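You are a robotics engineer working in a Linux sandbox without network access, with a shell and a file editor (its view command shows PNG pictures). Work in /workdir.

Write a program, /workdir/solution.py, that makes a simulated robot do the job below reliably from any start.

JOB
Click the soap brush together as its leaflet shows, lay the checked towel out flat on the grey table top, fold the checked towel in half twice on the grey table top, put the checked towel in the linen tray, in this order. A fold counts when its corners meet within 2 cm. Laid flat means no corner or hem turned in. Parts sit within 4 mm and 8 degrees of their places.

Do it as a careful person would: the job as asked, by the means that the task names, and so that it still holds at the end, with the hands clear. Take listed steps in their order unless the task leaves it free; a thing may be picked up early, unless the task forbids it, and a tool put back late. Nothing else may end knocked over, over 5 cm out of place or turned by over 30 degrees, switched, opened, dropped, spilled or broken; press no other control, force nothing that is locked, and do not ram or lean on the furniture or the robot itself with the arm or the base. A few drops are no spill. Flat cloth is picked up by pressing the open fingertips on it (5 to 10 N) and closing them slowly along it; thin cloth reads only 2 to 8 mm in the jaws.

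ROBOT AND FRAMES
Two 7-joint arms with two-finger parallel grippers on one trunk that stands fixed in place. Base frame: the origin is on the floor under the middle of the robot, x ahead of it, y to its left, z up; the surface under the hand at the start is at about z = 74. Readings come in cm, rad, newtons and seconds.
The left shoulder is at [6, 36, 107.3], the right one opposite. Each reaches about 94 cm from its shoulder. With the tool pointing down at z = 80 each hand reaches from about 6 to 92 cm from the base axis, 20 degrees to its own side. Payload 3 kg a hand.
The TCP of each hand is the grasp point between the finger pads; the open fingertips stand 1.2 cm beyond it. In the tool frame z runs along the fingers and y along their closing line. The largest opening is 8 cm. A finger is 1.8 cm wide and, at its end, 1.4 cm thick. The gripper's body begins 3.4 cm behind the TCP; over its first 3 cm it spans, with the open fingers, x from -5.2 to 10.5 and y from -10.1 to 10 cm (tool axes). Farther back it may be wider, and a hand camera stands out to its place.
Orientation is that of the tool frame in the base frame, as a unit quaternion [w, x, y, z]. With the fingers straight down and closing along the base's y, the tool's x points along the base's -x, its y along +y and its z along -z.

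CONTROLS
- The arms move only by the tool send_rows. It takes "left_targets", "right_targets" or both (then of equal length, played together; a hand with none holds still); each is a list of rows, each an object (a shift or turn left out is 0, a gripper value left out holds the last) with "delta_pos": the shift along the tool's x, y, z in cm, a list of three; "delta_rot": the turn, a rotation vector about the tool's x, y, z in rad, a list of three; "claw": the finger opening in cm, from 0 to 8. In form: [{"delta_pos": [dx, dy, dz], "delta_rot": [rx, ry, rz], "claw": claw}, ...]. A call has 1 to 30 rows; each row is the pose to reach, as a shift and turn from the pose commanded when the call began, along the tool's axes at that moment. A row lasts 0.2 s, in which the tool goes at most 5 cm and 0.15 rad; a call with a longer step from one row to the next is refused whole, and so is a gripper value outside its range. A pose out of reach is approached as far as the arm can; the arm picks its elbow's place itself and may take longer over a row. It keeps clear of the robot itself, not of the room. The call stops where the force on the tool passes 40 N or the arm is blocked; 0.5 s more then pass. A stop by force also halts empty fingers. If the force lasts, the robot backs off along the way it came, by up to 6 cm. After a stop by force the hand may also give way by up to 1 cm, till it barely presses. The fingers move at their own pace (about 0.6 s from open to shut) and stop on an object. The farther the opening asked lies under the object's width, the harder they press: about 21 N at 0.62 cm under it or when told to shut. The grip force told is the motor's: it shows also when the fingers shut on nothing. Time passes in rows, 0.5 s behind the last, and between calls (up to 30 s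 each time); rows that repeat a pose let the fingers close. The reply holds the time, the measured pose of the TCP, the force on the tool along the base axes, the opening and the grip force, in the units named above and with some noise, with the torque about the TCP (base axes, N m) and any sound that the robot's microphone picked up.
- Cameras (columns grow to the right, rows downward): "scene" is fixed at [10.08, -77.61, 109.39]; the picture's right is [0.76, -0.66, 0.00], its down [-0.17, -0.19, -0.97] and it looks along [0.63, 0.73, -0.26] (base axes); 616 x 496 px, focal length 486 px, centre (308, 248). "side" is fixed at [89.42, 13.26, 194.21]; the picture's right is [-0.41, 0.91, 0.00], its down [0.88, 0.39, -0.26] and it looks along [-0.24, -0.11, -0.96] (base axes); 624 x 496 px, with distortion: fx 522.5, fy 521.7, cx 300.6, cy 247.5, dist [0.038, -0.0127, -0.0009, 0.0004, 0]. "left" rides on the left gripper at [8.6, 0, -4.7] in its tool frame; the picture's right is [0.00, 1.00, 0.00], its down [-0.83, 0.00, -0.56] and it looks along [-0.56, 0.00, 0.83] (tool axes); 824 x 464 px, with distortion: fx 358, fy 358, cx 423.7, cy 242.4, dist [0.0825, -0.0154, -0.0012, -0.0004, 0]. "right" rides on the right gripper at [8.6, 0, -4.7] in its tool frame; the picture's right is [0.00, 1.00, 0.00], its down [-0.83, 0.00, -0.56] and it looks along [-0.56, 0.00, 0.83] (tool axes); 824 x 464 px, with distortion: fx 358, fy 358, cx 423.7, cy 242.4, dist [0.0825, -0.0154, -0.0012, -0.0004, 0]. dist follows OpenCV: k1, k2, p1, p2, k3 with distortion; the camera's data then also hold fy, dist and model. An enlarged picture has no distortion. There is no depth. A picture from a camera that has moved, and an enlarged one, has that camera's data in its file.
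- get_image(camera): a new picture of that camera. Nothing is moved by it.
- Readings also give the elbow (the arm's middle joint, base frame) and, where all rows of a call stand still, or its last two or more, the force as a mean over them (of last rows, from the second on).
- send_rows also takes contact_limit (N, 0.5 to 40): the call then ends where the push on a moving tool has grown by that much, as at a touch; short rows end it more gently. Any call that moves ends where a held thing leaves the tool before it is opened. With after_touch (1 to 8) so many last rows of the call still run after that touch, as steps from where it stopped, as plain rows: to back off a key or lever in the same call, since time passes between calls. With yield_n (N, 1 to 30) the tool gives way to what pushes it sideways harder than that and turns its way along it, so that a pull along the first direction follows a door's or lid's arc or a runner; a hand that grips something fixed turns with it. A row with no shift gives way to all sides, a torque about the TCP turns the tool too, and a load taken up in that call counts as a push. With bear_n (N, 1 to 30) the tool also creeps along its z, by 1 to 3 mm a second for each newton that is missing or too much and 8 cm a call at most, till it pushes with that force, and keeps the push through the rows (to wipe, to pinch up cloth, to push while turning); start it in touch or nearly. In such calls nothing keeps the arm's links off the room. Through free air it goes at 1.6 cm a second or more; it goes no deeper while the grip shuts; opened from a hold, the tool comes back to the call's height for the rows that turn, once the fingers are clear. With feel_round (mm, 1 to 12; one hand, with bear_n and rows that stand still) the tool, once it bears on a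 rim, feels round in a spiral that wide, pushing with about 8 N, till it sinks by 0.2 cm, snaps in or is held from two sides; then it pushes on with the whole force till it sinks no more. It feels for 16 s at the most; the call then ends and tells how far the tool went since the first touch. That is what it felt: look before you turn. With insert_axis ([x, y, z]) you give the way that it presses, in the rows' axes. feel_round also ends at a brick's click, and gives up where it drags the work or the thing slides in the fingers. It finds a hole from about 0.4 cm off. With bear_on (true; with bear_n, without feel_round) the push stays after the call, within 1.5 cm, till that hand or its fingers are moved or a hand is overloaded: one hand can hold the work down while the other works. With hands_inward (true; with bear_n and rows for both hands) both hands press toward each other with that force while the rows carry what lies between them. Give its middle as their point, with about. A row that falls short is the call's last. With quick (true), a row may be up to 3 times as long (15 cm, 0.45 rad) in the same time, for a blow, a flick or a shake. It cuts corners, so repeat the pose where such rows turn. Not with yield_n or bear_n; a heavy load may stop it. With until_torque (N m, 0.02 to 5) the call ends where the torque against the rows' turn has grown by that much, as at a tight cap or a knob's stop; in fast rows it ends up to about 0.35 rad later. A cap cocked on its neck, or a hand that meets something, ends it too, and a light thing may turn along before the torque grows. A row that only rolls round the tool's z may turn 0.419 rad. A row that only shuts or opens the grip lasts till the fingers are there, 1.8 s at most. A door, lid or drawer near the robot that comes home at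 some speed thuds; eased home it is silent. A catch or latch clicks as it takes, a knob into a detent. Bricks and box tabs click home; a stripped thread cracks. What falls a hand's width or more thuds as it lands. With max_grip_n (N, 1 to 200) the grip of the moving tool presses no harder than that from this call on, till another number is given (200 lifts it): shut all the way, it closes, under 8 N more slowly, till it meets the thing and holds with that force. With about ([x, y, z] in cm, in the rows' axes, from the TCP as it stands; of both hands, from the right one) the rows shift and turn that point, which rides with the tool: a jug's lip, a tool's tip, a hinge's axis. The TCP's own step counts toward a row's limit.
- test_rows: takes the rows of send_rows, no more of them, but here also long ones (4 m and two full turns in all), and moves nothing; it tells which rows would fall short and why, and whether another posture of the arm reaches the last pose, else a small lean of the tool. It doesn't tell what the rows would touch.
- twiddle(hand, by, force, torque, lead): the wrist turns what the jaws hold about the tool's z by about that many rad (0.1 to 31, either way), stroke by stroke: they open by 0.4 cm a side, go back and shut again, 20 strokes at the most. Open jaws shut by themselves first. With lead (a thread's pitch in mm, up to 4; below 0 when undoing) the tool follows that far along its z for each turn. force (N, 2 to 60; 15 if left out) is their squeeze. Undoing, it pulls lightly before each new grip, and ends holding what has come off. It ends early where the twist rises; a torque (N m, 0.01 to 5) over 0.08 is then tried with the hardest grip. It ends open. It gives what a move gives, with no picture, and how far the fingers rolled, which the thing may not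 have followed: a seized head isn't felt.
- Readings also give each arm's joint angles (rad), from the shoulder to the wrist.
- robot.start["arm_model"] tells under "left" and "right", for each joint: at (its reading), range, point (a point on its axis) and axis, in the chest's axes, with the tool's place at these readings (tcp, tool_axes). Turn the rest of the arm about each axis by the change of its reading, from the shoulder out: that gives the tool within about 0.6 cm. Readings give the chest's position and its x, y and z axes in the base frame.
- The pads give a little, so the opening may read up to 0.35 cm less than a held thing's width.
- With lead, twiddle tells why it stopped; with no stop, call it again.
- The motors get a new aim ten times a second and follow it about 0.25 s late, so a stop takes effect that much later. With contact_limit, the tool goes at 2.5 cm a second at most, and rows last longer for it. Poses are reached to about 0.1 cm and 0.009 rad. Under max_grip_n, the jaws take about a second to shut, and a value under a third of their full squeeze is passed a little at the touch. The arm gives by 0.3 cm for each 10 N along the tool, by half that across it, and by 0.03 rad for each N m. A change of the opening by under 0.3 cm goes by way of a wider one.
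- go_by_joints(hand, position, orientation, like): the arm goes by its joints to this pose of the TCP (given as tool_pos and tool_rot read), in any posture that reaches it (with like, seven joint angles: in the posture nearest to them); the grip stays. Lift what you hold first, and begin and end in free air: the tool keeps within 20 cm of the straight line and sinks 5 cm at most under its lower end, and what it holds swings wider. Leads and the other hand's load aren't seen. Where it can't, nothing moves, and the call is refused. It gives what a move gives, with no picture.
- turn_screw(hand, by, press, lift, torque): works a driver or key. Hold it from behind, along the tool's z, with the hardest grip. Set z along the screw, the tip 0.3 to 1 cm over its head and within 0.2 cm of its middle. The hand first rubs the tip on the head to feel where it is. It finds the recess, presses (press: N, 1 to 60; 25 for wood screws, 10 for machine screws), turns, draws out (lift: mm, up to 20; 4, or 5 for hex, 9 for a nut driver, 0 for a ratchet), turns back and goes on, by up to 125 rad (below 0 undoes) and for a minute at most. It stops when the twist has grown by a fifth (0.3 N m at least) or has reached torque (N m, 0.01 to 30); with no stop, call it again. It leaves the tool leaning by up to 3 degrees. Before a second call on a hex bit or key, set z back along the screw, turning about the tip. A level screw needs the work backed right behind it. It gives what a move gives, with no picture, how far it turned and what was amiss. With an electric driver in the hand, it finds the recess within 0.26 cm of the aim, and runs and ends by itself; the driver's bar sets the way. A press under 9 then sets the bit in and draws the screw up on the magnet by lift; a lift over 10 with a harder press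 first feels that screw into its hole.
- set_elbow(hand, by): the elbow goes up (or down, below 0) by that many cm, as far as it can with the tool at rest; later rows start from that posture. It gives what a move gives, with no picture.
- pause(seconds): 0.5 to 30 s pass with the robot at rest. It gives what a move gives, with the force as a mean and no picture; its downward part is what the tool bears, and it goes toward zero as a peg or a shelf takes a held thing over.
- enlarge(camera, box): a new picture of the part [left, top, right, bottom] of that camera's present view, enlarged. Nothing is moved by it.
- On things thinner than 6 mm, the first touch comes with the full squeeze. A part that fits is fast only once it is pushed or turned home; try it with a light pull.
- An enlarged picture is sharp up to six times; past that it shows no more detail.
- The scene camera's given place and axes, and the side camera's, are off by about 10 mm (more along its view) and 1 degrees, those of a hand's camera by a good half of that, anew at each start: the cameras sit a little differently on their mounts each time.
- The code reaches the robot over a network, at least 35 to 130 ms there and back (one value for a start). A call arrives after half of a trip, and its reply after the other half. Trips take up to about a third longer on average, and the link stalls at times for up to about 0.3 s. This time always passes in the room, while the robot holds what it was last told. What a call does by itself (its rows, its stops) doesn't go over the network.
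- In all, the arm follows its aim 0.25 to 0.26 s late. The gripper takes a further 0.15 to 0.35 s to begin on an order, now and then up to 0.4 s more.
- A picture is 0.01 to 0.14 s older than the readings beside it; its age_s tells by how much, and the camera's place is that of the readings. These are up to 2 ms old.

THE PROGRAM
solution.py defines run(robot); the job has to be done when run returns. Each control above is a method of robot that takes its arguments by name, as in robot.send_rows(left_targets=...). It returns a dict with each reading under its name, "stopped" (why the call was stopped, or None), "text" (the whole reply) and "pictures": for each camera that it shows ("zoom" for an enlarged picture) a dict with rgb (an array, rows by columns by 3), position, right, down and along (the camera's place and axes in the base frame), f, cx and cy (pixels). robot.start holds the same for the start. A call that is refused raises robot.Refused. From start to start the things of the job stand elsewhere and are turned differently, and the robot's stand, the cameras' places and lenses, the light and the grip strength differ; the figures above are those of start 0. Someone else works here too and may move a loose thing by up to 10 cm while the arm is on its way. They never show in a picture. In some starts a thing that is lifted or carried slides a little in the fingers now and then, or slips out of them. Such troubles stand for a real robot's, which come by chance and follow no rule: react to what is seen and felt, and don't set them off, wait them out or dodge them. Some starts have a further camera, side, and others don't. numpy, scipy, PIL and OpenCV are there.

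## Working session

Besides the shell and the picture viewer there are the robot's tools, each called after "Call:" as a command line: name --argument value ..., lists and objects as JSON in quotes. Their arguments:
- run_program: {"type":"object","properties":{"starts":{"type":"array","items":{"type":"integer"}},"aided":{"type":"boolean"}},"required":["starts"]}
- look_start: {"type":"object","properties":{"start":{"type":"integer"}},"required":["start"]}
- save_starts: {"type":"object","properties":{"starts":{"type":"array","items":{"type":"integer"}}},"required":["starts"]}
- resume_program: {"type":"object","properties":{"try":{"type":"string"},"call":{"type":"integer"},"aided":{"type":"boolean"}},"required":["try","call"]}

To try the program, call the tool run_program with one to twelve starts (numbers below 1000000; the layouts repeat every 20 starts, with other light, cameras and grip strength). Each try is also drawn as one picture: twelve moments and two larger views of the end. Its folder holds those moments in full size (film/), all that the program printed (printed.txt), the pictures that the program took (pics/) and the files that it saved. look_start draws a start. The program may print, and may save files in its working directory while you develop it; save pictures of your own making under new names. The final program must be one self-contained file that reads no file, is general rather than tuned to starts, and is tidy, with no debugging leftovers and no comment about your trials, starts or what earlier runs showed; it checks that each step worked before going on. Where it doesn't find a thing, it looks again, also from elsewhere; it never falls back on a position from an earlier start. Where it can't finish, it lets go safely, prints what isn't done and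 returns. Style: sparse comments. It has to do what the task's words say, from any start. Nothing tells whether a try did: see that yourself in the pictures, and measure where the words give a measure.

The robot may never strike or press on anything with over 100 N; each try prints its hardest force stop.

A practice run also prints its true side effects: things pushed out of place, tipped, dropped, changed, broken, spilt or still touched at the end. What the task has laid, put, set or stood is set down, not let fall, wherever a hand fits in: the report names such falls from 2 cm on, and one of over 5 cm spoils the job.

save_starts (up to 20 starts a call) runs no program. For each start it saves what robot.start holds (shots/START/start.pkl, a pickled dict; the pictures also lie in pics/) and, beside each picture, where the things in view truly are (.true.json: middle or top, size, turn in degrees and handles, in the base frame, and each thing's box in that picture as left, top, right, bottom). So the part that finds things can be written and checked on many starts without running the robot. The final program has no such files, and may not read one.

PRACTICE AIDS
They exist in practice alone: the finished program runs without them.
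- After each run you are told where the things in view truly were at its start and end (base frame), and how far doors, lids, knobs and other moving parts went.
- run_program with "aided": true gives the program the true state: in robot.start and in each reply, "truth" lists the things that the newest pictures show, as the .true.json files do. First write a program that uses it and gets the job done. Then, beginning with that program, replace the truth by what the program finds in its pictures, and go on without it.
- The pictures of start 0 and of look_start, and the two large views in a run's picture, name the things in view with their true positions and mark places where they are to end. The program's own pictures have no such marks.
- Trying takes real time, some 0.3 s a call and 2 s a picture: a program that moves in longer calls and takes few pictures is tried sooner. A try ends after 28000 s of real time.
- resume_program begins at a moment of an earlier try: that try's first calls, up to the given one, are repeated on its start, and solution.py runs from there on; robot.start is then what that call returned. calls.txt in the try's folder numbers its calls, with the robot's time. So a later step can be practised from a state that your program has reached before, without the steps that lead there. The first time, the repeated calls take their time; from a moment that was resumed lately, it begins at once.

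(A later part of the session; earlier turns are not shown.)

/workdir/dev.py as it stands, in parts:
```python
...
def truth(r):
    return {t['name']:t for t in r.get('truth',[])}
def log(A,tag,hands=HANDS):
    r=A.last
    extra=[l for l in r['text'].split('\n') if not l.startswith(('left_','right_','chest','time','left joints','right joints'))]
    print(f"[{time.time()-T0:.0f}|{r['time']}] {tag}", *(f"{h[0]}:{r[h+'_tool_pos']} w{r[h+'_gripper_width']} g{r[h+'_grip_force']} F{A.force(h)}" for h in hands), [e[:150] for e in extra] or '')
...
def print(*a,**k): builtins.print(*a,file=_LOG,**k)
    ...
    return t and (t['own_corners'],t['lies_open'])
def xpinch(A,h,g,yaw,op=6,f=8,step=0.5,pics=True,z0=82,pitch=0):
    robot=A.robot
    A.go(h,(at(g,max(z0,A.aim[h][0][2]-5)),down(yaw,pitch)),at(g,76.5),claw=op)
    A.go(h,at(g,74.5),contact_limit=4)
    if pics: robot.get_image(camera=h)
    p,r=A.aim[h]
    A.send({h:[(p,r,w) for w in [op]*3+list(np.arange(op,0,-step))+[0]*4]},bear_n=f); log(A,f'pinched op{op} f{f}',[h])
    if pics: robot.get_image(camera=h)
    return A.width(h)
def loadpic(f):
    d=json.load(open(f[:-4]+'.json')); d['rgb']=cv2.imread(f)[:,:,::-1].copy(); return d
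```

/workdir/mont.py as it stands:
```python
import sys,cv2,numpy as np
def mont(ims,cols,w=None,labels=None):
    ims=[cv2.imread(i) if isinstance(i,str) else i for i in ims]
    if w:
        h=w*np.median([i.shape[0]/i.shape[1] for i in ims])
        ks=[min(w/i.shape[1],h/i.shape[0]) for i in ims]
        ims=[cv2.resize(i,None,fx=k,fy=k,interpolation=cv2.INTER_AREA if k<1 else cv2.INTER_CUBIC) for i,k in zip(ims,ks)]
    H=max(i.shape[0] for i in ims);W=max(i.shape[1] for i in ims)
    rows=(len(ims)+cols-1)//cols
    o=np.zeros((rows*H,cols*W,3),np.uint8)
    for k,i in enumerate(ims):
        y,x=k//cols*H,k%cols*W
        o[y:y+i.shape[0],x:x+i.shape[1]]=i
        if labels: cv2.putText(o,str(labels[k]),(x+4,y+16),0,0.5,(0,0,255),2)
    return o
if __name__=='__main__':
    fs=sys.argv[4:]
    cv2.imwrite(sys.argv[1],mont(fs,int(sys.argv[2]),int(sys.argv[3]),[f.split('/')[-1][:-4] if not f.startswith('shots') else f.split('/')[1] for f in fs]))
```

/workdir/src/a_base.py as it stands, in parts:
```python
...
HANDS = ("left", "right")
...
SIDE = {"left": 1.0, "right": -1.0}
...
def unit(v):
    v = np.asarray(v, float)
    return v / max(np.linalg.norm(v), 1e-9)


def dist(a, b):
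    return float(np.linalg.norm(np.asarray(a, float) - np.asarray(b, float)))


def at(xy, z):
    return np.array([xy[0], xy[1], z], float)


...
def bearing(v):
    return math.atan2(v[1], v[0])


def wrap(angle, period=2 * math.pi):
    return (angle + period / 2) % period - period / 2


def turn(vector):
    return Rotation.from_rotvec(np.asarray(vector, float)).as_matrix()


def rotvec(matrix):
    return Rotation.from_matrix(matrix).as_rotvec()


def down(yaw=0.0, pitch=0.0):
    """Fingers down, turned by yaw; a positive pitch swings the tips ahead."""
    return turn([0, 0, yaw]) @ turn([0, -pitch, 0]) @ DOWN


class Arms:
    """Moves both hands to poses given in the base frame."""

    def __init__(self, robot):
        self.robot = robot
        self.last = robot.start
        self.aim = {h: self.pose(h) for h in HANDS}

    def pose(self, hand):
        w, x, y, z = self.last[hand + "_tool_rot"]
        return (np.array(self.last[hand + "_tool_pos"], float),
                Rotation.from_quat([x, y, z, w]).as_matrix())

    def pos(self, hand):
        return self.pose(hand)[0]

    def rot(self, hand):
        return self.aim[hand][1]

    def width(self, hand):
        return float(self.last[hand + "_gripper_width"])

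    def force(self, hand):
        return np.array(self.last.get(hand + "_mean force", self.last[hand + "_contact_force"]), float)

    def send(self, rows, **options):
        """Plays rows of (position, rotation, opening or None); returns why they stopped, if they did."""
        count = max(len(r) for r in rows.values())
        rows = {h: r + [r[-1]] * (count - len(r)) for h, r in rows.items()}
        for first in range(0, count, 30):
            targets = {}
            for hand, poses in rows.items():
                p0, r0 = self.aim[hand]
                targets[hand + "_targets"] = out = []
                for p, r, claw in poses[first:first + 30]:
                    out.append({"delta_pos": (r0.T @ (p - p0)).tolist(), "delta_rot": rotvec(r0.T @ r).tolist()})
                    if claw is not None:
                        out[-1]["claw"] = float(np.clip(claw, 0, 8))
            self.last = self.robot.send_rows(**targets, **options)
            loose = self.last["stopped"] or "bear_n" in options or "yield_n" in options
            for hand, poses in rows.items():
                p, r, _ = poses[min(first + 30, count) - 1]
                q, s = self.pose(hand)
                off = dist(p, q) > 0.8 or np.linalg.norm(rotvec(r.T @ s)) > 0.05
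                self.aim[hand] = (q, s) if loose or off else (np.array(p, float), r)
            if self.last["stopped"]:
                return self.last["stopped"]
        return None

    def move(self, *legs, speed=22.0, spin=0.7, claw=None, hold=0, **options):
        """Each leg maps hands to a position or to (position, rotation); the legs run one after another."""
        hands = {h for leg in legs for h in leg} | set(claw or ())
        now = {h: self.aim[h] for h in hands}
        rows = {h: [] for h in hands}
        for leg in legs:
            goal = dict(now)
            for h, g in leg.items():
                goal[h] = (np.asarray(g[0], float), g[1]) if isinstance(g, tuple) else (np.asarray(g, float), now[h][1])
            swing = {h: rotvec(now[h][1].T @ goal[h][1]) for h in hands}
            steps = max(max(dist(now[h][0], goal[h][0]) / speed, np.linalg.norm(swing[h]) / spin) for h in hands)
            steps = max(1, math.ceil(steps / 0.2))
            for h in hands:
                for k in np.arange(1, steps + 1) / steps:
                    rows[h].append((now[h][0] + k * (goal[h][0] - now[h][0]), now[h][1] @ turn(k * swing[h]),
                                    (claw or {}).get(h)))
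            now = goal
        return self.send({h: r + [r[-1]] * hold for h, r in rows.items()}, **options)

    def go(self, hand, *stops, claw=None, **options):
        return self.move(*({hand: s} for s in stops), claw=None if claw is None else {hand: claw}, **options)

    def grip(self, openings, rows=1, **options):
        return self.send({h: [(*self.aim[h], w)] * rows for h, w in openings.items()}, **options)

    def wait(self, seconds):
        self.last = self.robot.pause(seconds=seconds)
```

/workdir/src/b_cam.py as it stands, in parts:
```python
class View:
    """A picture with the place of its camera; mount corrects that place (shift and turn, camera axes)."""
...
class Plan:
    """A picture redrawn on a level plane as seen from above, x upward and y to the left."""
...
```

View /workdir/v/a.jpg

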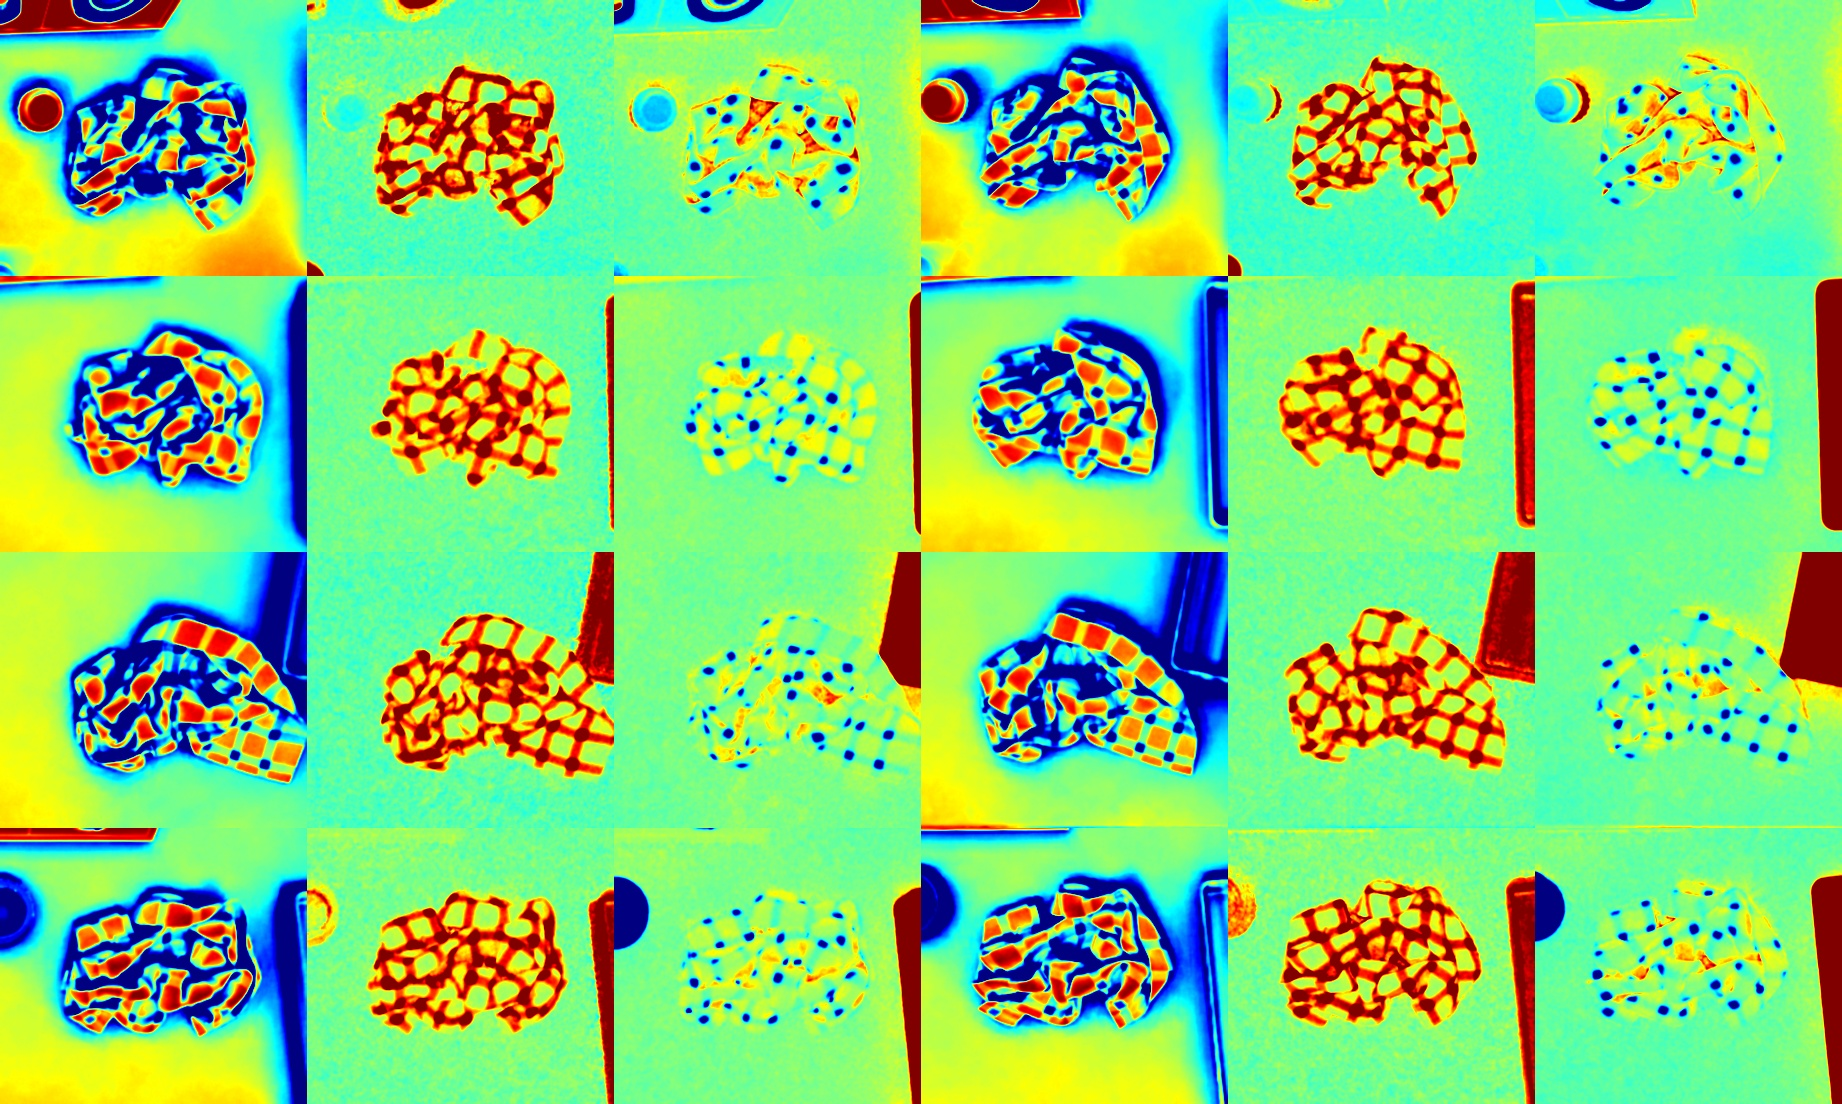

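```bash
cd /workdir; python3 - <<'E'
s=open('src/a_base.py').read()
s=s[:s.index('class Arms')]+'''class Arms:
    """Moves both hands to poses given in the base frame."""

    def __init__(self, robot):
        self.robot = robot
        self.last = robot.start
        self.heard = ""

    def pos(self, hand):
        return np.array(self.last[hand + "_tool_pos"], float)

    def rot(self, hand):
        w, x, y, z = self.last[hand + "_tool_rot"]
        return Rotation.from_quat([x, y, z, w]).as_matrix()

    def pose(self, hand):
        return self.pos(hand), self.rot(hand)

    def width(self, hand):
        return float(self.last[hand + "_gripper_width"])

    def force(self, hand):
        return np.array(self.last.get(hand + "_mean force", self.last[hand + "_contact_force"]), float)

    def send(self, rows, **options):
        """Plays rows of (position, rotation, opening or None); returns why they stopped, if they did."""
        count = max(len(r) for r in rows.values())
        for first in range(0, count, 30):
            targets = {}
            for hand, poses in rows.items():
                p0, r0 = self.pose(hand) if first == 0 else poses[first - 1][:2]
                if dist(p0, self.pos(hand)) > 1.0:
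                    return "out of reach"
                targets[hand + "_targets"] = out = []
                for p, r, claw in poses[first:first + 30]:
                    out.append({"delta_pos": (r0.T @ (p - p0)).tolist(), "delta_rot": rotvec(r0.T @ r).tolist()})
                    if claw is not None:
                        out[-1]["claw"] = float(np.clip(claw, 0, 8))
            self.last = self.robot.send_rows(**targets, **options)
            self.heard += str(self.last.get("heard", ""))
            if self.last["stopped"]:
                return self.last["stopped"]
        return None

    def move(self, *legs, speed=22.0, spin=0.7, claw=None, hold=0, **options):
        """Each leg maps hands to a position or to (position, rotation); the legs run one after another."""
        hands = [h for h in HANDS if any(h in leg for leg in legs)]
        now = {h: self.pose(h) for h in hands}
        rows = {h: [] for h in hands}
        for leg in legs:
            goal = dict(now)
            for h, g in leg.items():
                goal[h] = (np.asarray(g[0], float), g[1]) if isinstance(g, tuple) else (np.asarray(g, float), now[h][1])
            swing = {h: rotvec(now[h][1].T @ goal[h][1]) for h in hands}
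            steps = max(max(dist(now[h][0], goal[h][0]) / speed, np.linalg.norm(swing[h]) / spin) for h in hands)
            steps = max(1, math.ceil(steps / 0.2))
            for h in hands:
                for k in np.arange(1, steps + 1) / steps:
                    rows[h].append((now[h][0] + k * (goal[h][0] - now[h][0]), now[h][1] @ turn(k * swing[h]),
                                    (claw or {}).get(h)))
            now = goal
        return self.send({h: r + [r[-1]] * hold for h, r in rows.items()}, **options)

    def go(self, hand, *stops, claw=None, **options):
        return self.move(*({hand: s} for s in stops), claw={hand: claw}, **options)

    def grip(self, hands, *openings, **options):
        return self.send({h: [(*self.pose(h), w) for w in openings] for h in hands}, **options)

    def wait(self, seconds):
        self.last = self.robot.pause(seconds=seconds)
'''
open('src/a_base.py','w').write(s)
s=open('dev.py').read()
s=s[:s.index('def xpinch')]+s[s.index('def loadpic'):]+'''
CAM=np.array([8.6,0,-4.7]); ALONG=np.array([-0.563,0,0.826])
def viewpose(target,d,yaw,pitch,roll=0):
    R=turn([roll,0,0])@down(yaw,pitch)
    return (np.array(target)-d*(R@ALONG)-R@CAM,R)
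_N=[0]
def snap(A,h,tag,box=None,mount=None):
    r=A.robot.get_image(camera=h) if box is None else A.robot.enlarge(camera=h,box=box)
    p=r['pictures'][h if box is None else 'zoom']; _N[0]+=1
    os.makedirs('d',exist_ok=True); n=f'd/{_N[0]:03d}_{tag}_{h}'
    cv2.imwrite(n+'.png',p['rgb'][:,:,::-1])
    d={k:(v.tolist() if hasattr(v,'tolist') else v) for k,v in p.items() if k!='rgb'}
    d['last']={k:v for k,v in A.last.items() if k.startswith(('left_','right_'))}; d['truth']=r.get('truth')
    json.dump(d,open(n+'.json','w'))
    TR.update(truth(r))
    return View(p,mount)
TR={}
def xmask(P):
    L=np.log(cv2.GaussianBlur(P.rgb.astype(np.float32),(0,0),0.8)+2)
    g=L[...,1]-(L[...,0]+L[...,2])/2; w=L[...,0]-L[...,2]
    g-=np.percentile(g,25); w-=np.median(w)
    m=((g>0.05)&(w<0.3)&(w>-0.3)).astype(np.uint8)
    return ndimage.binary_fill_holes(cv2.morphologyEx(m,cv2.MORPH_CLOSE,cv2.getStructuringElement(cv2.MORPH_ELLIPSE,(35,35))))
def xinward(v,c):
    P=Plan(v,c,(12,12),c[2]); m=xmask(P)&(np.linalg.norm(P.xy-c[:2],axis=2)<5)
    return unit(P.xy[m].mean(0)-c[:2])
def xpinch(A,h,g,yaw,op=5,f=8,step=0.6,pics=True):
    A.go(h,(at(g,max(84,A.pos(h)[2]-15)),down(yaw)),at(g,77),claw=op)
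    A.go(h,(at(g,74.5),down(yaw)),contact_limit=4)
    if pics: snap(A,h,'touch')
    A.grip([h],*([op]*2+list(np.arange(op,0,-step))+[0]*3),bear_n=f); log(A,f'pinched op{op} f{f}',[h])
    if pics: snap(A,h,'pinched')
    return A.width(h)
'''
open('dev.py','w').write(s)
E
cat > solution.py <<'E'
exec(open('/workdir/dev.py').read())
def run(robot):
    A=Arms(robot); TR.update(truth(robot.start))
    for h in HANDS: snap(A,h,'cal')
    A.move({h:at(A.pos(h),108) for h in HANDS})
    for x,y,d,yaw,pitch,roll in [(78,12,60,0.3,0.3,0),(68,0,50,0.9,0.0,0.15),(64,0,50,-0.3,-0.45,0.55),(64,22,62,0,-0.45,0),(58,18,50,-0.6,-0.8,0.15)]:
        A.move({h:viewpose([x,SIDE[h]*y,74],d,-SIDE[h]*yaw,pitch,-SIDE[h]*roll) for h in HANDS},hold=1); log(A,'view'); print(A.last['left_tool_rot'],A.last['left_joint angles'])
        V={h:snap(A,h,'cal') for h in HANDS}
    C=np.array(TR['checked towel']['own_corners']); tb=np.array(TR['grey table top']['top']); x0=tb[0]-30.75
    yc=TR['linen tray'].get('top',TR['linen tray'].get('centre'))[1]+13+21
    A.move({h:(np.array([50,yc+SIDE[h]*28,105]),down(0)) for h in HANDS})
    for h,c in (('right',C[3]),('left',C[0])):
        inw=xinward(V[h],c); g=c[:2]+3.7*inw; yaw=wrap(bearing(inw)+math.pi/2,math.pi); print(h,c,inw,yaw)
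        xpinch(A,h,g,yaw)
        if h=='right': A.go(h,at(g,80),at(g+[0,-12],85))
    A.move({h:at(A.pos(h),90) for h in HANDS},{h:(np.array([x0+20,yc+SIDE[h]*14,112]),A.rot(h)) for h in HANDS}); log(A,'up')
    A.move({h:(A.pos(h),down(-SIDE[h]*1.2)) for h in HANDS}); log(A,'turned')
    A.move({h:A.pos(h)+[0,SIDE[h]*5,0] for h in HANDS},contact_limit=2.5); log(A,'stretch')
    snap(A,'scene','hang'); print(TR['checked towel'])
    Y={h:A.pos(h)[1]-SIDE[h]*0.5 for h in HANDS}
    A.move(*({h:[x0+x,Y[h],z] for h in HANDS} for x,z in [(32,108),(32,102),(22,93),(7,78),(5,76.5)]),speed=15); log(A,'laid')
    for h in HANDS: snap(A,h,'laid')
    A.grip(HANDS,2,4,5); A.move({h:at(A.pos(h),90) for h in HANDS},speed=12)
    A.move({'left':(np.array([45,45,110]),down(0)),'right':viewpose([x0+18,yc,74],45,0,-0.5)},hold=1,claw={'right':8})
    snap(A,'right','flat');  print(TR['checked towel'])
    snap(A,'right','flatz',box=[160,90,690,390])
E
cat > show.sh <<'E'
#!/bin/bash
# show.sh 'run glob' 'picture glob(s)' cols width
cd /workdir
F=""
for R in $(ls -d runs/$1); do for p in $2; do F="$F $(ls $R/d/*$p*.png $R/d/*$p*.jpg 2>/dev/null)"; done; done
python3 mont.py v/a.jpg ${3:-3} ${4:-560} $F
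E
python3 - <<'E'
s=open('/workdir/mont.py').read()
s=s.replace("[f.split('/')[-1][:-4] if not f.startswith('shots') else f.split('/')[1] for f in fs]","[f.split('/')[1].split('start')[-1]+':'+f.split('/')[-1][:-4] for f in fs]")
open('/workdir/mont.py','w').write(s)
E
```

```text
(no output)
```

Call:
run_program --starts '[3,6,11,16,23,36]' --aided true

```text
start 3: the program ran to its end; ended at 57 s after 42 calls; force stops 0; side effects: none; picture: runs/007_start3/film.png
truly, at the start (base frame, cm): brush dish middle [68.2, 29.2, 75.0], turned 172.0 degrees; bristle head middle [59.6, 41.7, 76.1], turned -32.0 degrees; brush seal middle [71.5, 46.1, 74.9], turned -111.0 degrees; soap chamber middle [47.5, 40.1, 76.2], turned -72.0 degrees; push top middle [52.8, 49.6, 74.9], turned -116.0 degrees; checked towel middle [66.0, 1.5, 76.1], its own corners [[64.7, 13.4, 74.1], [71.3, 5.0, 74.1], [73.6, 4.2, 74.1], [61.0, -8.5, 74.1]], 20% lying open; grey table top top [72.7, 5.2, 74.0], turned -90.0 degrees; linen tray top [66.1, -27.4, 74.6], turned -89.0 degrees; ring rest middle [71.5, 46.1, 74.3], turned -111.0 degrees; linen tray middle [66.1, -27.4, 75.4], turned -89.0 degrees; soap brush leaflet middle [92.1, 22.7, 87.3], turned -87.0 degrees
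truly, at the end (base frame, cm): brush dish middle [68.2, 29.2, 75.0], turned 172.0 degrees; bristle head middle [59.6, 41.7, 76.1], turned -32.0 degrees; brush seal middle [71.5, 46.1, 74.9], turned -111.0 degrees; soap chamber middle [47.5, 40.1, 76.2], turned -72.0 degrees; push top middle [52.8, 49.6, 74.9], turned -116.0 degrees; checked towel middle [57.4, -11.6, 75.9], its own corners [[60.6, -11.8, 74.1], [66.3, -9.8, 74.7], [50.1, -1.9, 74.1], [52.1, -18.5, 77.5]], 26% lying open; grey table top top [72.7, 5.2, 74.0], turned -90.0 degrees; linen tray top [66.1, -27.4, 74.6], turned -89.0 degrees; ring rest middle [71.5, 46.1, 74.3], turned -111.0 degrees

start 6: the program ran to its end; ended at 60 s after 42 calls; force stops 0; side effects: none; picture: runs/007_start6/film.png
truly, at the start (base frame, cm): brush dish middle [84.9, 29.7, 75.0], turned -11.0 degrees; bristle head middle [71.8, 30.5, 76.1], turned 73.0 degrees; brush seal middle [79.2, 40.6, 74.9], turned -115.0 degrees; soap chamber middle [58.2, 37.7, 76.2], turned -156.0 degrees; push top middle [58.7, 20.5, 74.9], turned 173.0 degrees; checked towel middle [70.1, -0.8, 75.8], its own corners [[67.8, 10.9, 74.1], [75.4, 3.3, 74.2], [78.1, 2.9, 74.1], [57.5, -7.1, 74.1]], 23% lying open; grey table top top [82.7, 0.2, 74.0], turned -90.0 degrees; linen tray top [83.0, -31.9, 74.6], turned -93.0 degrees; ring rest middle [79.2, 40.6, 74.3], turned -115.0 degrees; linen tray middle [83.0, -31.9, 75.4], turned -93.0 degrees
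truly, at the end (base frame, cm): brush dish middle [84.9, 29.7, 75.0], turned -11.0 degrees; bristle head middle [71.8, 30.5, 76.1], turned 73.0 degrees; brush seal middle [79.2, 40.6, 74.9], turned -115.0 degrees; soap chamber middle [58.2, 37.7, 76.2], turned -156.0 degrees; push top middle [58.7, 20.5, 74.9], turned 173.0 degrees; checked towel middle [79.9, 14.9, 75.7], its own corners [[85.6, 24.4, 79.2], [88.0, 15.4, 74.1], [89.5, 1.3, 74.1], [76.4, -5.9, 74.1]], 30% lying open; grey table top top [82.7, 0.2, 74.0], turned -90.0 degrees; linen tray top [83.0, -31.9, 74.6], turned -93.0 degrees; ring rest middle [79.2, 40.6, 74.3], turned -115.0 degrees; linen tray middle [83.0, -31.9, 75.4], turned -93.0 degrees; soap brush leaflet middle [102.5, 24.2, 87.3], turned -89.0 degrees

start 11: the program ran to its end; ended at 60 s after 42 calls; force stops 0; side effects: none; picture: runs/007_start11/film.png
truly, at the start (base frame, cm): brush dish middle [62.4, 49.7, 75.0], turned 35.0 degrees; bristle head middle [50.2, 36.5, 76.1], turned -31.0 degrees; brush seal middle [81.9, 43.9, 74.9], turned -75.0 degrees; soap chamber middle [62.7, 24.0, 76.2], turned -55.0 degrees; push top middle [58.0, 32.4, 74.9], turned 65.0 degrees; checked towel middle [64.7, 3.2, 75.9], its own corners [[60.0, 15.0, 74.1], [68.7, 9.0, 74.1], [71.5, 7.4, 74.1], [55.9, -5.2, 74.1]], 22% lying open; grey table top top [77.7, 5.2, 74.0], turned -90.0 degrees; linen tray top [72.5, -24.0, 74.6], turned -93.0 degrees; linen tray middle [72.5, -24.0, 75.4], turned -93.0 degrees; soap brush leaflet middle [96.1, 14.8, 87.3], turned -89.0 degrees; ring rest middle [81.9, 43.9, 74.3], turned -75.0 degrees
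truly, at the end (base frame, cm): brush dish middle [62.4, 49.7, 75.0], turned 35.0 degrees; bristle head middle [50.2, 36.5, 76.1], turned -31.0 degrees; brush seal middle [81.9, 43.9, 74.9], turned -75.0 degrees; soap chamber middle [62.7, 24.0, 76.2], turned -55.0 degrees; push top middle [58.0, 32.4, 74.9], turned 65.0 degrees; checked towel middle [72.4, 3.9, 75.5], its own corners [[71.8, 11.3, 74.8], [81.4, 22.7, 74.1], [79.6, 1.7, 74.1], [71.5, -9.9, 75.6]], 29% lying open; grey table top top [77.7, 5.2, 74.0], turned -90.0 degrees; linen tray top [72.5, -24.0, 74.6], turned -93.0 degrees; soap brush leaflet middle [96.1, 14.8, 87.3], turned -89.0 degrees; ring rest middle [81.9, 43.9, 74.3], turned -75.0 degrees; linen tray middle [72.5, -24.0, 75.4], turned -93.0 degrees

start 16: the program ran to its end; ended at 56 s after 42 calls; force stops 0; side effects: none; picture: runs/007_start16/film.png
truly, at the start (base frame, cm): brush dish middle [70.4, 36.5, 75.0], turned -102.0 degrees; bristle head middle [57.2, 30.4, 76.1], turned -48.0 degrees; brush seal middle [81.8, 43.0, 74.9], turned -111.0 degrees; soap chamber middle [70.4, 25.1, 76.2], turned 56.0 degrees; push top middle [51.4, 44.2, 74.9], turned -26.0 degrees; checked towel middle [67.7, -0.6, 75.9], its own corners [[59.9, 7.8, 74.1], [69.4, 3.6, 74.1], [71.4, 5.4, 74.1], [60.2, -8.5, 75.6]], 21% lying open; grey table top top [77.7, 5.2, 74.0], turned -90.0 degrees; linen tray top [69.7, -29.5, 74.6], turned -95.0 degrees; ring rest middle [81.8, 43.0, 74.3], turned -111.0 degrees
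truly, at the end (base frame, cm): brush dish middle [70.4, 36.5, 75.0], turned -102.0 degrees; bristle head middle [57.2, 30.4, 76.1], turned -48.0 degrees; brush seal middle [81.8, 43.0, 74.9], turned -111.0 degrees; soap chamber middle [70.4, 25.1, 76.2], turned 56.0 degrees; push top middle [51.4, 44.2, 74.9], turned -26.0 degrees; checked towel middle [56.0, 9.3, 75.3], its own corners [[61.6, 21.9, 75.7], [61.9, 16.2, 74.1], [70.9, 6.2, 74.3], [50.6, -11.3, 74.3]], 35% lying open; grey table top top [77.7, 5.2, 74.0], turned -90.0 degrees; linen tray top [69.7, -29.5, 74.6], turned -95.0 degrees; soap brush leaflet middle [95.3, 15.5, 87.3], turned -96.0 degrees

start 23: the program ran to its end; ended at 61 s after 42 calls; force stops 0; side effects: none; picture: runs/007_start23/film.png
truly, at the start (base frame, cm): brush dish middle [68.2, 29.2, 75.0], turned 172.0 degrees; bristle head middle [59.7, 41.7, 76.1], turned -32.0 degrees; brush seal middle [71.5, 46.1, 74.9], turned -111.0 degrees; soap chamber middle [47.5, 40.1, 76.2], turned -72.0 degrees; push top middle [52.9, 49.6, 74.9], turned -116.0 degrees; checked towel middle [66.0, 1.4, 76.1], its own corners [[64.8, 13.4, 74.1], [71.3, 5.0, 74.1], [73.6, 4.1, 74.1], [61.0, -8.5, 74.1]], 20% lying open; grey table top top [72.7, 5.2, 74.0], turned -90.0 degrees; linen tray top [66.1, -27.4, 74.6], turned -89.0 degrees; ring rest middle [71.5, 46.1, 74.3], turned -111.0 degrees; linen tray middle [66.1, -27.4, 75.4], turned -89.0 degrees; soap brush leaflet middle [92.1, 22.7, 87.3], turned -87.0 degrees
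truly, at the end (base frame, cm): brush dish middle [68.2, 29.2, 75.0], turned 172.0 degrees; bristle head middle [59.7, 41.7, 76.1], turned -32.0 degrees; brush seal middle [71.5, 46.1, 74.9], turned -111.0 degrees; soap chamber middle [47.5, 40.1, 76.2], turned -72.0 degrees; push top middle [52.9, 49.6, 74.9], turned -116.0 degrees; checked towel middle [58.2, -10.5, 75.6], its own corners [[59.3, -8.9, 74.1], [68.9, -8.2, 74.5], [55.2, -10.1, 74.1], [52.1, -18.1, 76.7]], 23% lying open; grey table top top [72.7, 5.2, 74.0], turned -90.0 degrees; linen tray top [66.1, -27.4, 74.6], turned -89.0 degrees; soap brush leaflet middle [92.1, 22.7, 87.3], turned -87.0 degrees; ring rest middle [71.5, 46.1, 74.3], turned -111.0 degrees

start 36: the program ran to its end; ended at 84 s after 42 calls; force stops 0; side effects: none; picture: runs/007_start36/film.png
truly, at the start (base frame, cm): brush dish middle [70.4, 36.5, 75.0], turned -102.0 degrees; bristle head middle [57.2, 30.4, 76.1], turned -48.0 degrees; brush seal middle [81.8, 43.0, 74.9], turned -111.0 degrees; soap chamber middle [70.4, 25.1, 76.2], turned 56.0 degrees; push top middle [51.4, 44.2, 74.9], turned -26.0 degrees; checked towel middle [67.7, -0.6, 75.9], its own corners [[59.9, 7.8, 74.1], [69.4, 3.6, 74.1], [71.4, 5.4, 74.1], [60.2, -8.5, 75.6]], 21% lying open; grey table top top [77.7, 5.2, 74.0], turned -90.0 degrees; linen tray top [69.7, -29.5, 74.6], turned -95.0 degrees
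truly, at the end (base frame, cm): brush dish middle [70.4, 36.5, 75.0], turned -102.0 degrees; bristle head middle [57.2, 30.4, 76.1], turned -48.0 degrees; brush seal middle [81.8, 43.0, 74.9], turned -111.0 degrees; soap chamber middle [70.4, 25.1, 76.2], turned 56.0 degrees; push top middle [51.4, 44.2, 74.9], turned -26.0 degrees; checked towel middle [67.6, -25.4, 76.5], its own corners [[79.5, -30.4, 74.7], [72.7, -11.7, 74.1], [75.1, -21.5, 79.3], [54.0, -26.0, 77.1]], 22% lying open; grey table top top [77.7, 5.2, 74.0], turned -90.0 degrees; linen tray top [71.4, -30.0, 74.6], turned -95.0 degrees; soap brush leaflet middle [95.3, 15.5, 87.3], turned -96.0 degrees
```

```bash
cd /workdir; for R in runs/007*; do stat -c '%w %y' $R/log.txt; done; cut -c1-250 runs/007_start3/log.txt; grep -h -E 'pinched|stretch' runs/007*/log.txt | cut -c1-150; ./show.sh '007*' 'hang laid_left flatz' 6 330; df -h . | tail -1
```

```text
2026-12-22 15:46:34.040063155 +0000 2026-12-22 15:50:10.550816807 +0000
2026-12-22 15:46:33.404063136 +0000 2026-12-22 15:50:23.152070239 +0000
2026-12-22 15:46:35.940063214 +0000 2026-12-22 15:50:27.221306466 +0000
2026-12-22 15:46:35.596063203 +0000 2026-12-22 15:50:30.985719584 +0000
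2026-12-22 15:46:32.916063120 +0000 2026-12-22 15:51:33.012584635 +0000
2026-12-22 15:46:28.348062979 +0000 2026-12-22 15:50:13.117655265 +0000
[6|3.8] view l:[41.99, 22.98, 109.58] w8.02 g0.1 F[-0.6  0.5 -0.1] r:[42.33, -23.05, 109.59] w8.02 g0.1 F[-1.1  1.  -0.5] 
[0.148, 0.147, 0.978, -0.024] [0.183, -0.714, 0.164, 2.742, 0.141, 0.81, -0.058]
[10|6.0] view l:[55.93, 20.76, 107.72] w8.02 g0.1 F[ 0.3 -0.1 -0.7] r:[55.62, -20.47, 107.8] w8.02 g0.0 F[-0.2  0.2 -0.4] 
[0.029, 0.436, 0.897, -0.067] [0.283, -0.094, -0.028, 2.175, 0.164, 1.038, -0.731]
[17|9.0] view l:[62.35, 21.26, 109.77] w8.02 g0.0 F[-0.4  0.5  0.5] r:[62.72, -21.36, 109.62] w8.02 g0.1 F[-0.4  0.8 -0.2] 
[-0.251, -0.08, 0.918, -0.295] [0.131, 0.342, -0.117, 1.597, 0.674, 1.705, 0.101]
[21|11.2] view l:[60.53, 21.89, 127.62] w8.02 g0.2 F[-0.5  0.2 -0.3] r:[60.65, -22.23, 127.34] w8.02 g0.1 F[0.3 0.3 0.5] 
[-0.219, 0.0, 0.976, 0.002] [0.258, 0.515, -0.089, 0.757, 0.154, 2.304, 0.246]
[25|13.4] view l:[68.32, 31.07, 111.61] w8.02 g0.0 F[-0.4  0.9  0.5] r:[68.14, -30.97, 111.72] w8.02 g0.1 F[-0.2  0.2 -0.8] 
[-0.393, -0.245, 0.868, -0.18] [-0.091, 0.885, -0.066, 0.681, 0.648, 2.29, 0.649]
right [61.  -8.5 74.1] [0.53 0.85] -0.5573516493210553
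[80|25.3] pinched op5 f8 r:[63.12, -5.3, 75.57] w0.4 g41.2 F[ 0.19 -0.12  7.53] 
left [64.7 13.4 74.1] [ 0.11 -0.99] 0.10731304556141019
[138|36.6] pinched op5 f8 l:[65.2, 9.7, 75.49] w0.01 g31.8 F[-0.21 -0.55  7.66] 
[151|39.3] up l:[61.88, 20.39, 111.86] w0.01 g31.2 F[ 0.8 -0.4 -0.7] r:[61.91, -7.39, 111.87] w0.36 g40.7 F[ 0.7 -0.3 -1.5] 
[164|42.6] turned l:[61.97, 20.53, 111.63] w0.01 g31.5 F[-0.7 -0.9 -0.3] r:[62.01, -7.47, 111.91] w0.36 g41.2 F[0.4 0.5 0.7] 
[184|45.2] stretch l:[62.04, 25.69, 111.45] w0.01 g32.1 F[ 0.6 -0.7  0.2] r:[62.11, -12.38, 111.94] w0.36 g41.9 F[ 0.4  0.4 -0.3] 
{'name': 'checked towel', 'centre': [62.0, -12.0, 98.2], 'corners': [[54.6, -14.0, 102.4], [64.0, -18.8, 110.0], [72.3, -12.3, 80.1], [59.7, -4.9, 98.1]], 'top_z': 114.8, 'own_corners': [[58.0, -16.0, 76.4], [63.1, -8.8, 76.8], [59.7, -4.9, 98.1], [6
[213|50.1] laid l:[46.69, 24.75, 76.61] w0.01 g31.8 F[-0.9 -0.9  0.6] r:[47.09, -11.71, 76.42] w0.36 g40.6 F[0.3 0.  3.2] 
{'name': 'checked towel', 'centre': [57.4, -11.6, 75.9], 'corners': [[45.9, -20.6, 75.2], [73.9, -13.8, 75.0], [76.0, -7.5, 75.4], [44.8, -4.9, 76.8]], 'top_z': 79.8, 'own_corners': [[60.6, -11.8, 74.1], [66.3, -9.8, 74.7], [50.1, -1.9, 74.1], [52.1,
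[74|26.7] pinched op5 f8 r:[59.62, -4.3, 75.63] w0.3 g31.2 F[-0.3   0.08  7.68] 
[143|42.3] pinched op5 f8 l:[61.51, 11.65, 75.43] w0.35 g10.8 F[-0.01  0.04  7.59] 
[187|50.7] stretch l:[66.89, 24.4, 111.44] w0.39 g11.9 F[ 0.6 -4.8  0.5] r:[66.91, -4.16, 111.92] w0.3 g31.4 F[ 0.4  3.4 -0.7] ["stopped in row 1 (lef
[199|52.7] laid l:[76.52, 24.25, 108.57] w0.41 g11.6 F[ 0.1 -1.5  0.2] r:[76.04, -3.58, 108.91] w0.3 g31.1 F[-0.3  0.8 -0.5] ['right hand out of reach
[70|24.5] pinched op5 f8 r:[63.99, -7.88, 75.56] w1.05 g37.4 F[ 0.21 -0.61  7.57] 
[123|34.5] pinched op5 f8 l:[61.74, 4.57, 75.96] w0.39 g38.8 F[-0.11  0.31  7.84] 
[162|43.1] stretch l:[66.88, 19.16, 111.67] w0.35 g39.0 F[ 0.4 -2.3 -0.1] r:[66.92, -10.28, 112.04] w0.36 g9.3 F[ 1.4  2.1 -0.3] ["stopped in row 1 (r
[86|28.8] pinched op5 f8 r:[62.29, -4.92, 75.55] w0.51 g38.0 F[0.48 0.56 7.7 ] 
[140|40.0] pinched op5 f8 l:[64.75, 9.65, 75.39] w0.04 g29.3 F[-0.4  -0.87  7.62] 
[178|48.3] stretch l:[61.64, 25.61, 111.7] w0.04 g29.3 F[ 1.   0.4 -1.2] r:[61.92, -12.39, 112.13] w0.47 g38.0 F[-0.2 -0.3  0.4] 
[80|25.3] pinched op5 f8 r:[63.12, -5.3, 75.57] w0.4 g41.2 F[ 0.19 -0.12  7.53] 
[138|36.6] pinched op5 f8 l:[65.2, 9.7, 75.49] w0.01 g31.8 F[-0.21 -0.55  7.66] 
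[184|45.2] stretch l:[62.04, 25.69, 111.45] w0.01 g32.1 F[ 0.6 -0.7  0.2] r:[62.11, -12.38, 111.94] w0.36 g41.9 F[ 0.4  0.4 -0.3] 
[113|38.2] pinched op5 f8 r:[64.08, -8.5, 75.51] w0.79 g10.1 F[ 0.05 -0.08  8.2 ] 
[203|59.2] pinched op5 f8 l:[61.66, 4.41, 75.92] w0.74 g4.6 F[ 0.39 -0.58  7.87] 
[248|68.6] stretch l:[61.39, 9.58, 82.73] w0.02 g14.6 F[1.  0.6 0.5] r:[63.61, -25.34, 87.4] w0.47 g3.8 F[ 0.2 -0.2  0.7] 
[78|28.9] pinched op5 f8 r:[61.16, -7.02, 75.38] w0.28 g25.6 F[-0.42  0.    7.8 ] 
[141|41.2] pinched op5 f8 l:[67.9, 7.21, 76.32] w0.75 g17.5 F[-0.41 -0.56  8.65] 
[182|49.3] stretch l:[72.02, 17.39, 111.58] w0.44 g10.1 F[ 0.4 -2.1  0. ] r:[71.88, -13.39, 112.15] w0.28 g26.2 F[-0.7  2.3  0. ] ["stopped in row 1 (
[205|52.2] laid l:[80.93, 17.03, 108.75] w0.43 g8.8 F[ 0.1 -1.3  0.2] r:[79.57, -13.2, 109.43] w0.28 g25.6 F[-0.9  2.1  0. ] ['left hand out of reach,
/dev/vda        252G  1.7G   80G   3% /
```

View /workdir/v/a.jpg

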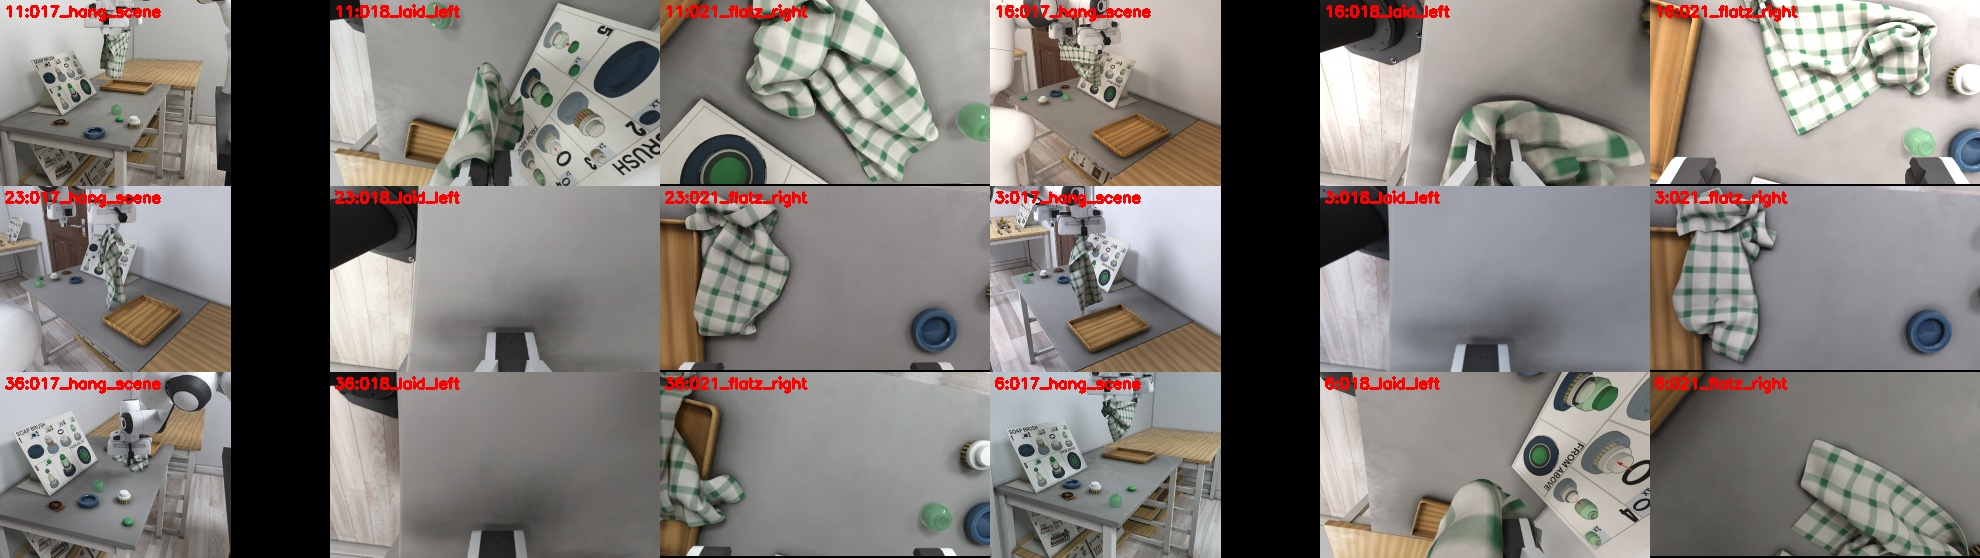

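```bash
cd /workdir; python3 mont.py v/a.jpg 3 660 runs/007_start16/d/021*png runs/007_start6/d/021*png runs/007_start11/d/021*png runs/007_start3/d/01[3-6]*png runs/007_start11/d/01[34]*png; grep -h -o "out of reach.*" runs/007*/log.txt | cut -c1-150; sed -n 12,20p runs/007_start36/log.txt | cut -c1-300; sed -n 18,32p runs/007_start36/calls.txt | tr '\n' ';'; echo;  sed -n 18,32p runs/007_start3/calls.txt | tr '\n' ';'
```

```text
out of reach, approached as far as the arm can: row 4 (row 4: the arm is stretched; short by 0.4 cm and 0.0 rad)']
out of reach, approached as far as the arm can: row 4 (row 4: the arm is stretched; short by 0.6 cm and 0.0 rad)', 'right hand out of reach, approache
[113|38.2] pinched op5 f8 r:[64.08, -8.5, 75.51] w0.79 g10.1 F[ 0.05 -0.08  8.2 ] 
left [59.9  7.8 74.1] [ 0.45 -0.9 ] 0.4617475421411017
[203|59.2] pinched op5 f8 l:[61.66, 4.41, 75.92] w0.74 g4.6 F[ 0.39 -0.58  7.87] 
[211|60.6] up l:[61.58, 4.74, 82.84] w0.02 g15.2 F[-0.5  2.3  2.2] r:[63.6, -20.29, 87.38] w0.52 g4.4 F[-0.9  0.7  1.1] ['stopped in row 4 (left hand): the held thing left the tool; the commanded pose is now the measured one']
[234|66.0] turned l:[61.37, 4.51, 82.73] w0.02 g15.3 F[-0.2  0.1 -0.5] r:[63.68, -20.41, 87.36] w0.47 g4.0 F[ 0.   0.7 -0.3] 
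[248|68.6] stretch l:[61.39, 9.58, 82.73] w0.02 g14.6 F[1.  0.6 0.5] r:[63.61, -25.34, 87.4] w0.47 g3.8 F[ 0.2 -0.2  0.7] 
{'name': 'checked towel', 'centre': [63.6, -14.5, 78.1], 'corners': [[55.1, -6.8, 74.8], [62.2, -28.8, 87.4], [76.4, -15.6, 74.8], [61.0, 3.4, 74.1]], 'top_z': 87.9, 'own_corners': [[55.5, -9.5, 74.1], [61.0, 3.4, 74.1], [71.7, -6.1, 74.1], [64.7, -26.4, 85.2]], 'lies_open': 0.25}
[277|76.4] laid l:[51.86, 9.13, 76.53] w0.02 g15.3 F[ 0.3  0.5 -0.5] r:[52.03, -24.79, 76.49] w0.4 g20.8 F[0.9 0.3 0.7] 
{'name': 'checked towel', 'centre': [67.6, -25.4, 76.5], 'corners': [[51.3, -23.4, 75.6], [52.5, -29.5, 76.5], [79.5, -30.4, 74.7], [76.6, -14.4, 76.2]], 'top_z': 80.0, 'own_corners': [[79.5, -30.4, 74.7], [72.7, -11.7, 74.1], [75.1, -21.5, 79.3], [54.0, -26.0, 77.1]], 'lies_open': 0.22}
18 15.9 s get_image;19 19.0 s send_rows;20 22.8 s send_rows;21 24.4 s send_rows;22 24.5 s get_image;23 38.2 s send_rows;24 38.3 s get_image;25 40.6 s send_rows;26 43.5 s send_rows;27 44.9 s send_rows;28 45.0 s get_image;29 59.2 s send_rows;30 59.3 s get_image;31 60.6 s send_rows;32 66.0 s send_rows;
18 13.6 s get_image;19 15.9 s send_rows;20 18.5 s send_rows;21 20.0 s send_rows;22 20.1 s get_image;23 25.3 s send_rows;24 25.4 s get_image;25 27.0 s send_rows;26 30.0 s send_rows;27 31.7 s send_rows;28 31.8 s get_image;29 36.6 s send_rows;30 36.7 s get_image;31 39.3 s send_rows;32 42.6 s send_rows;
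```

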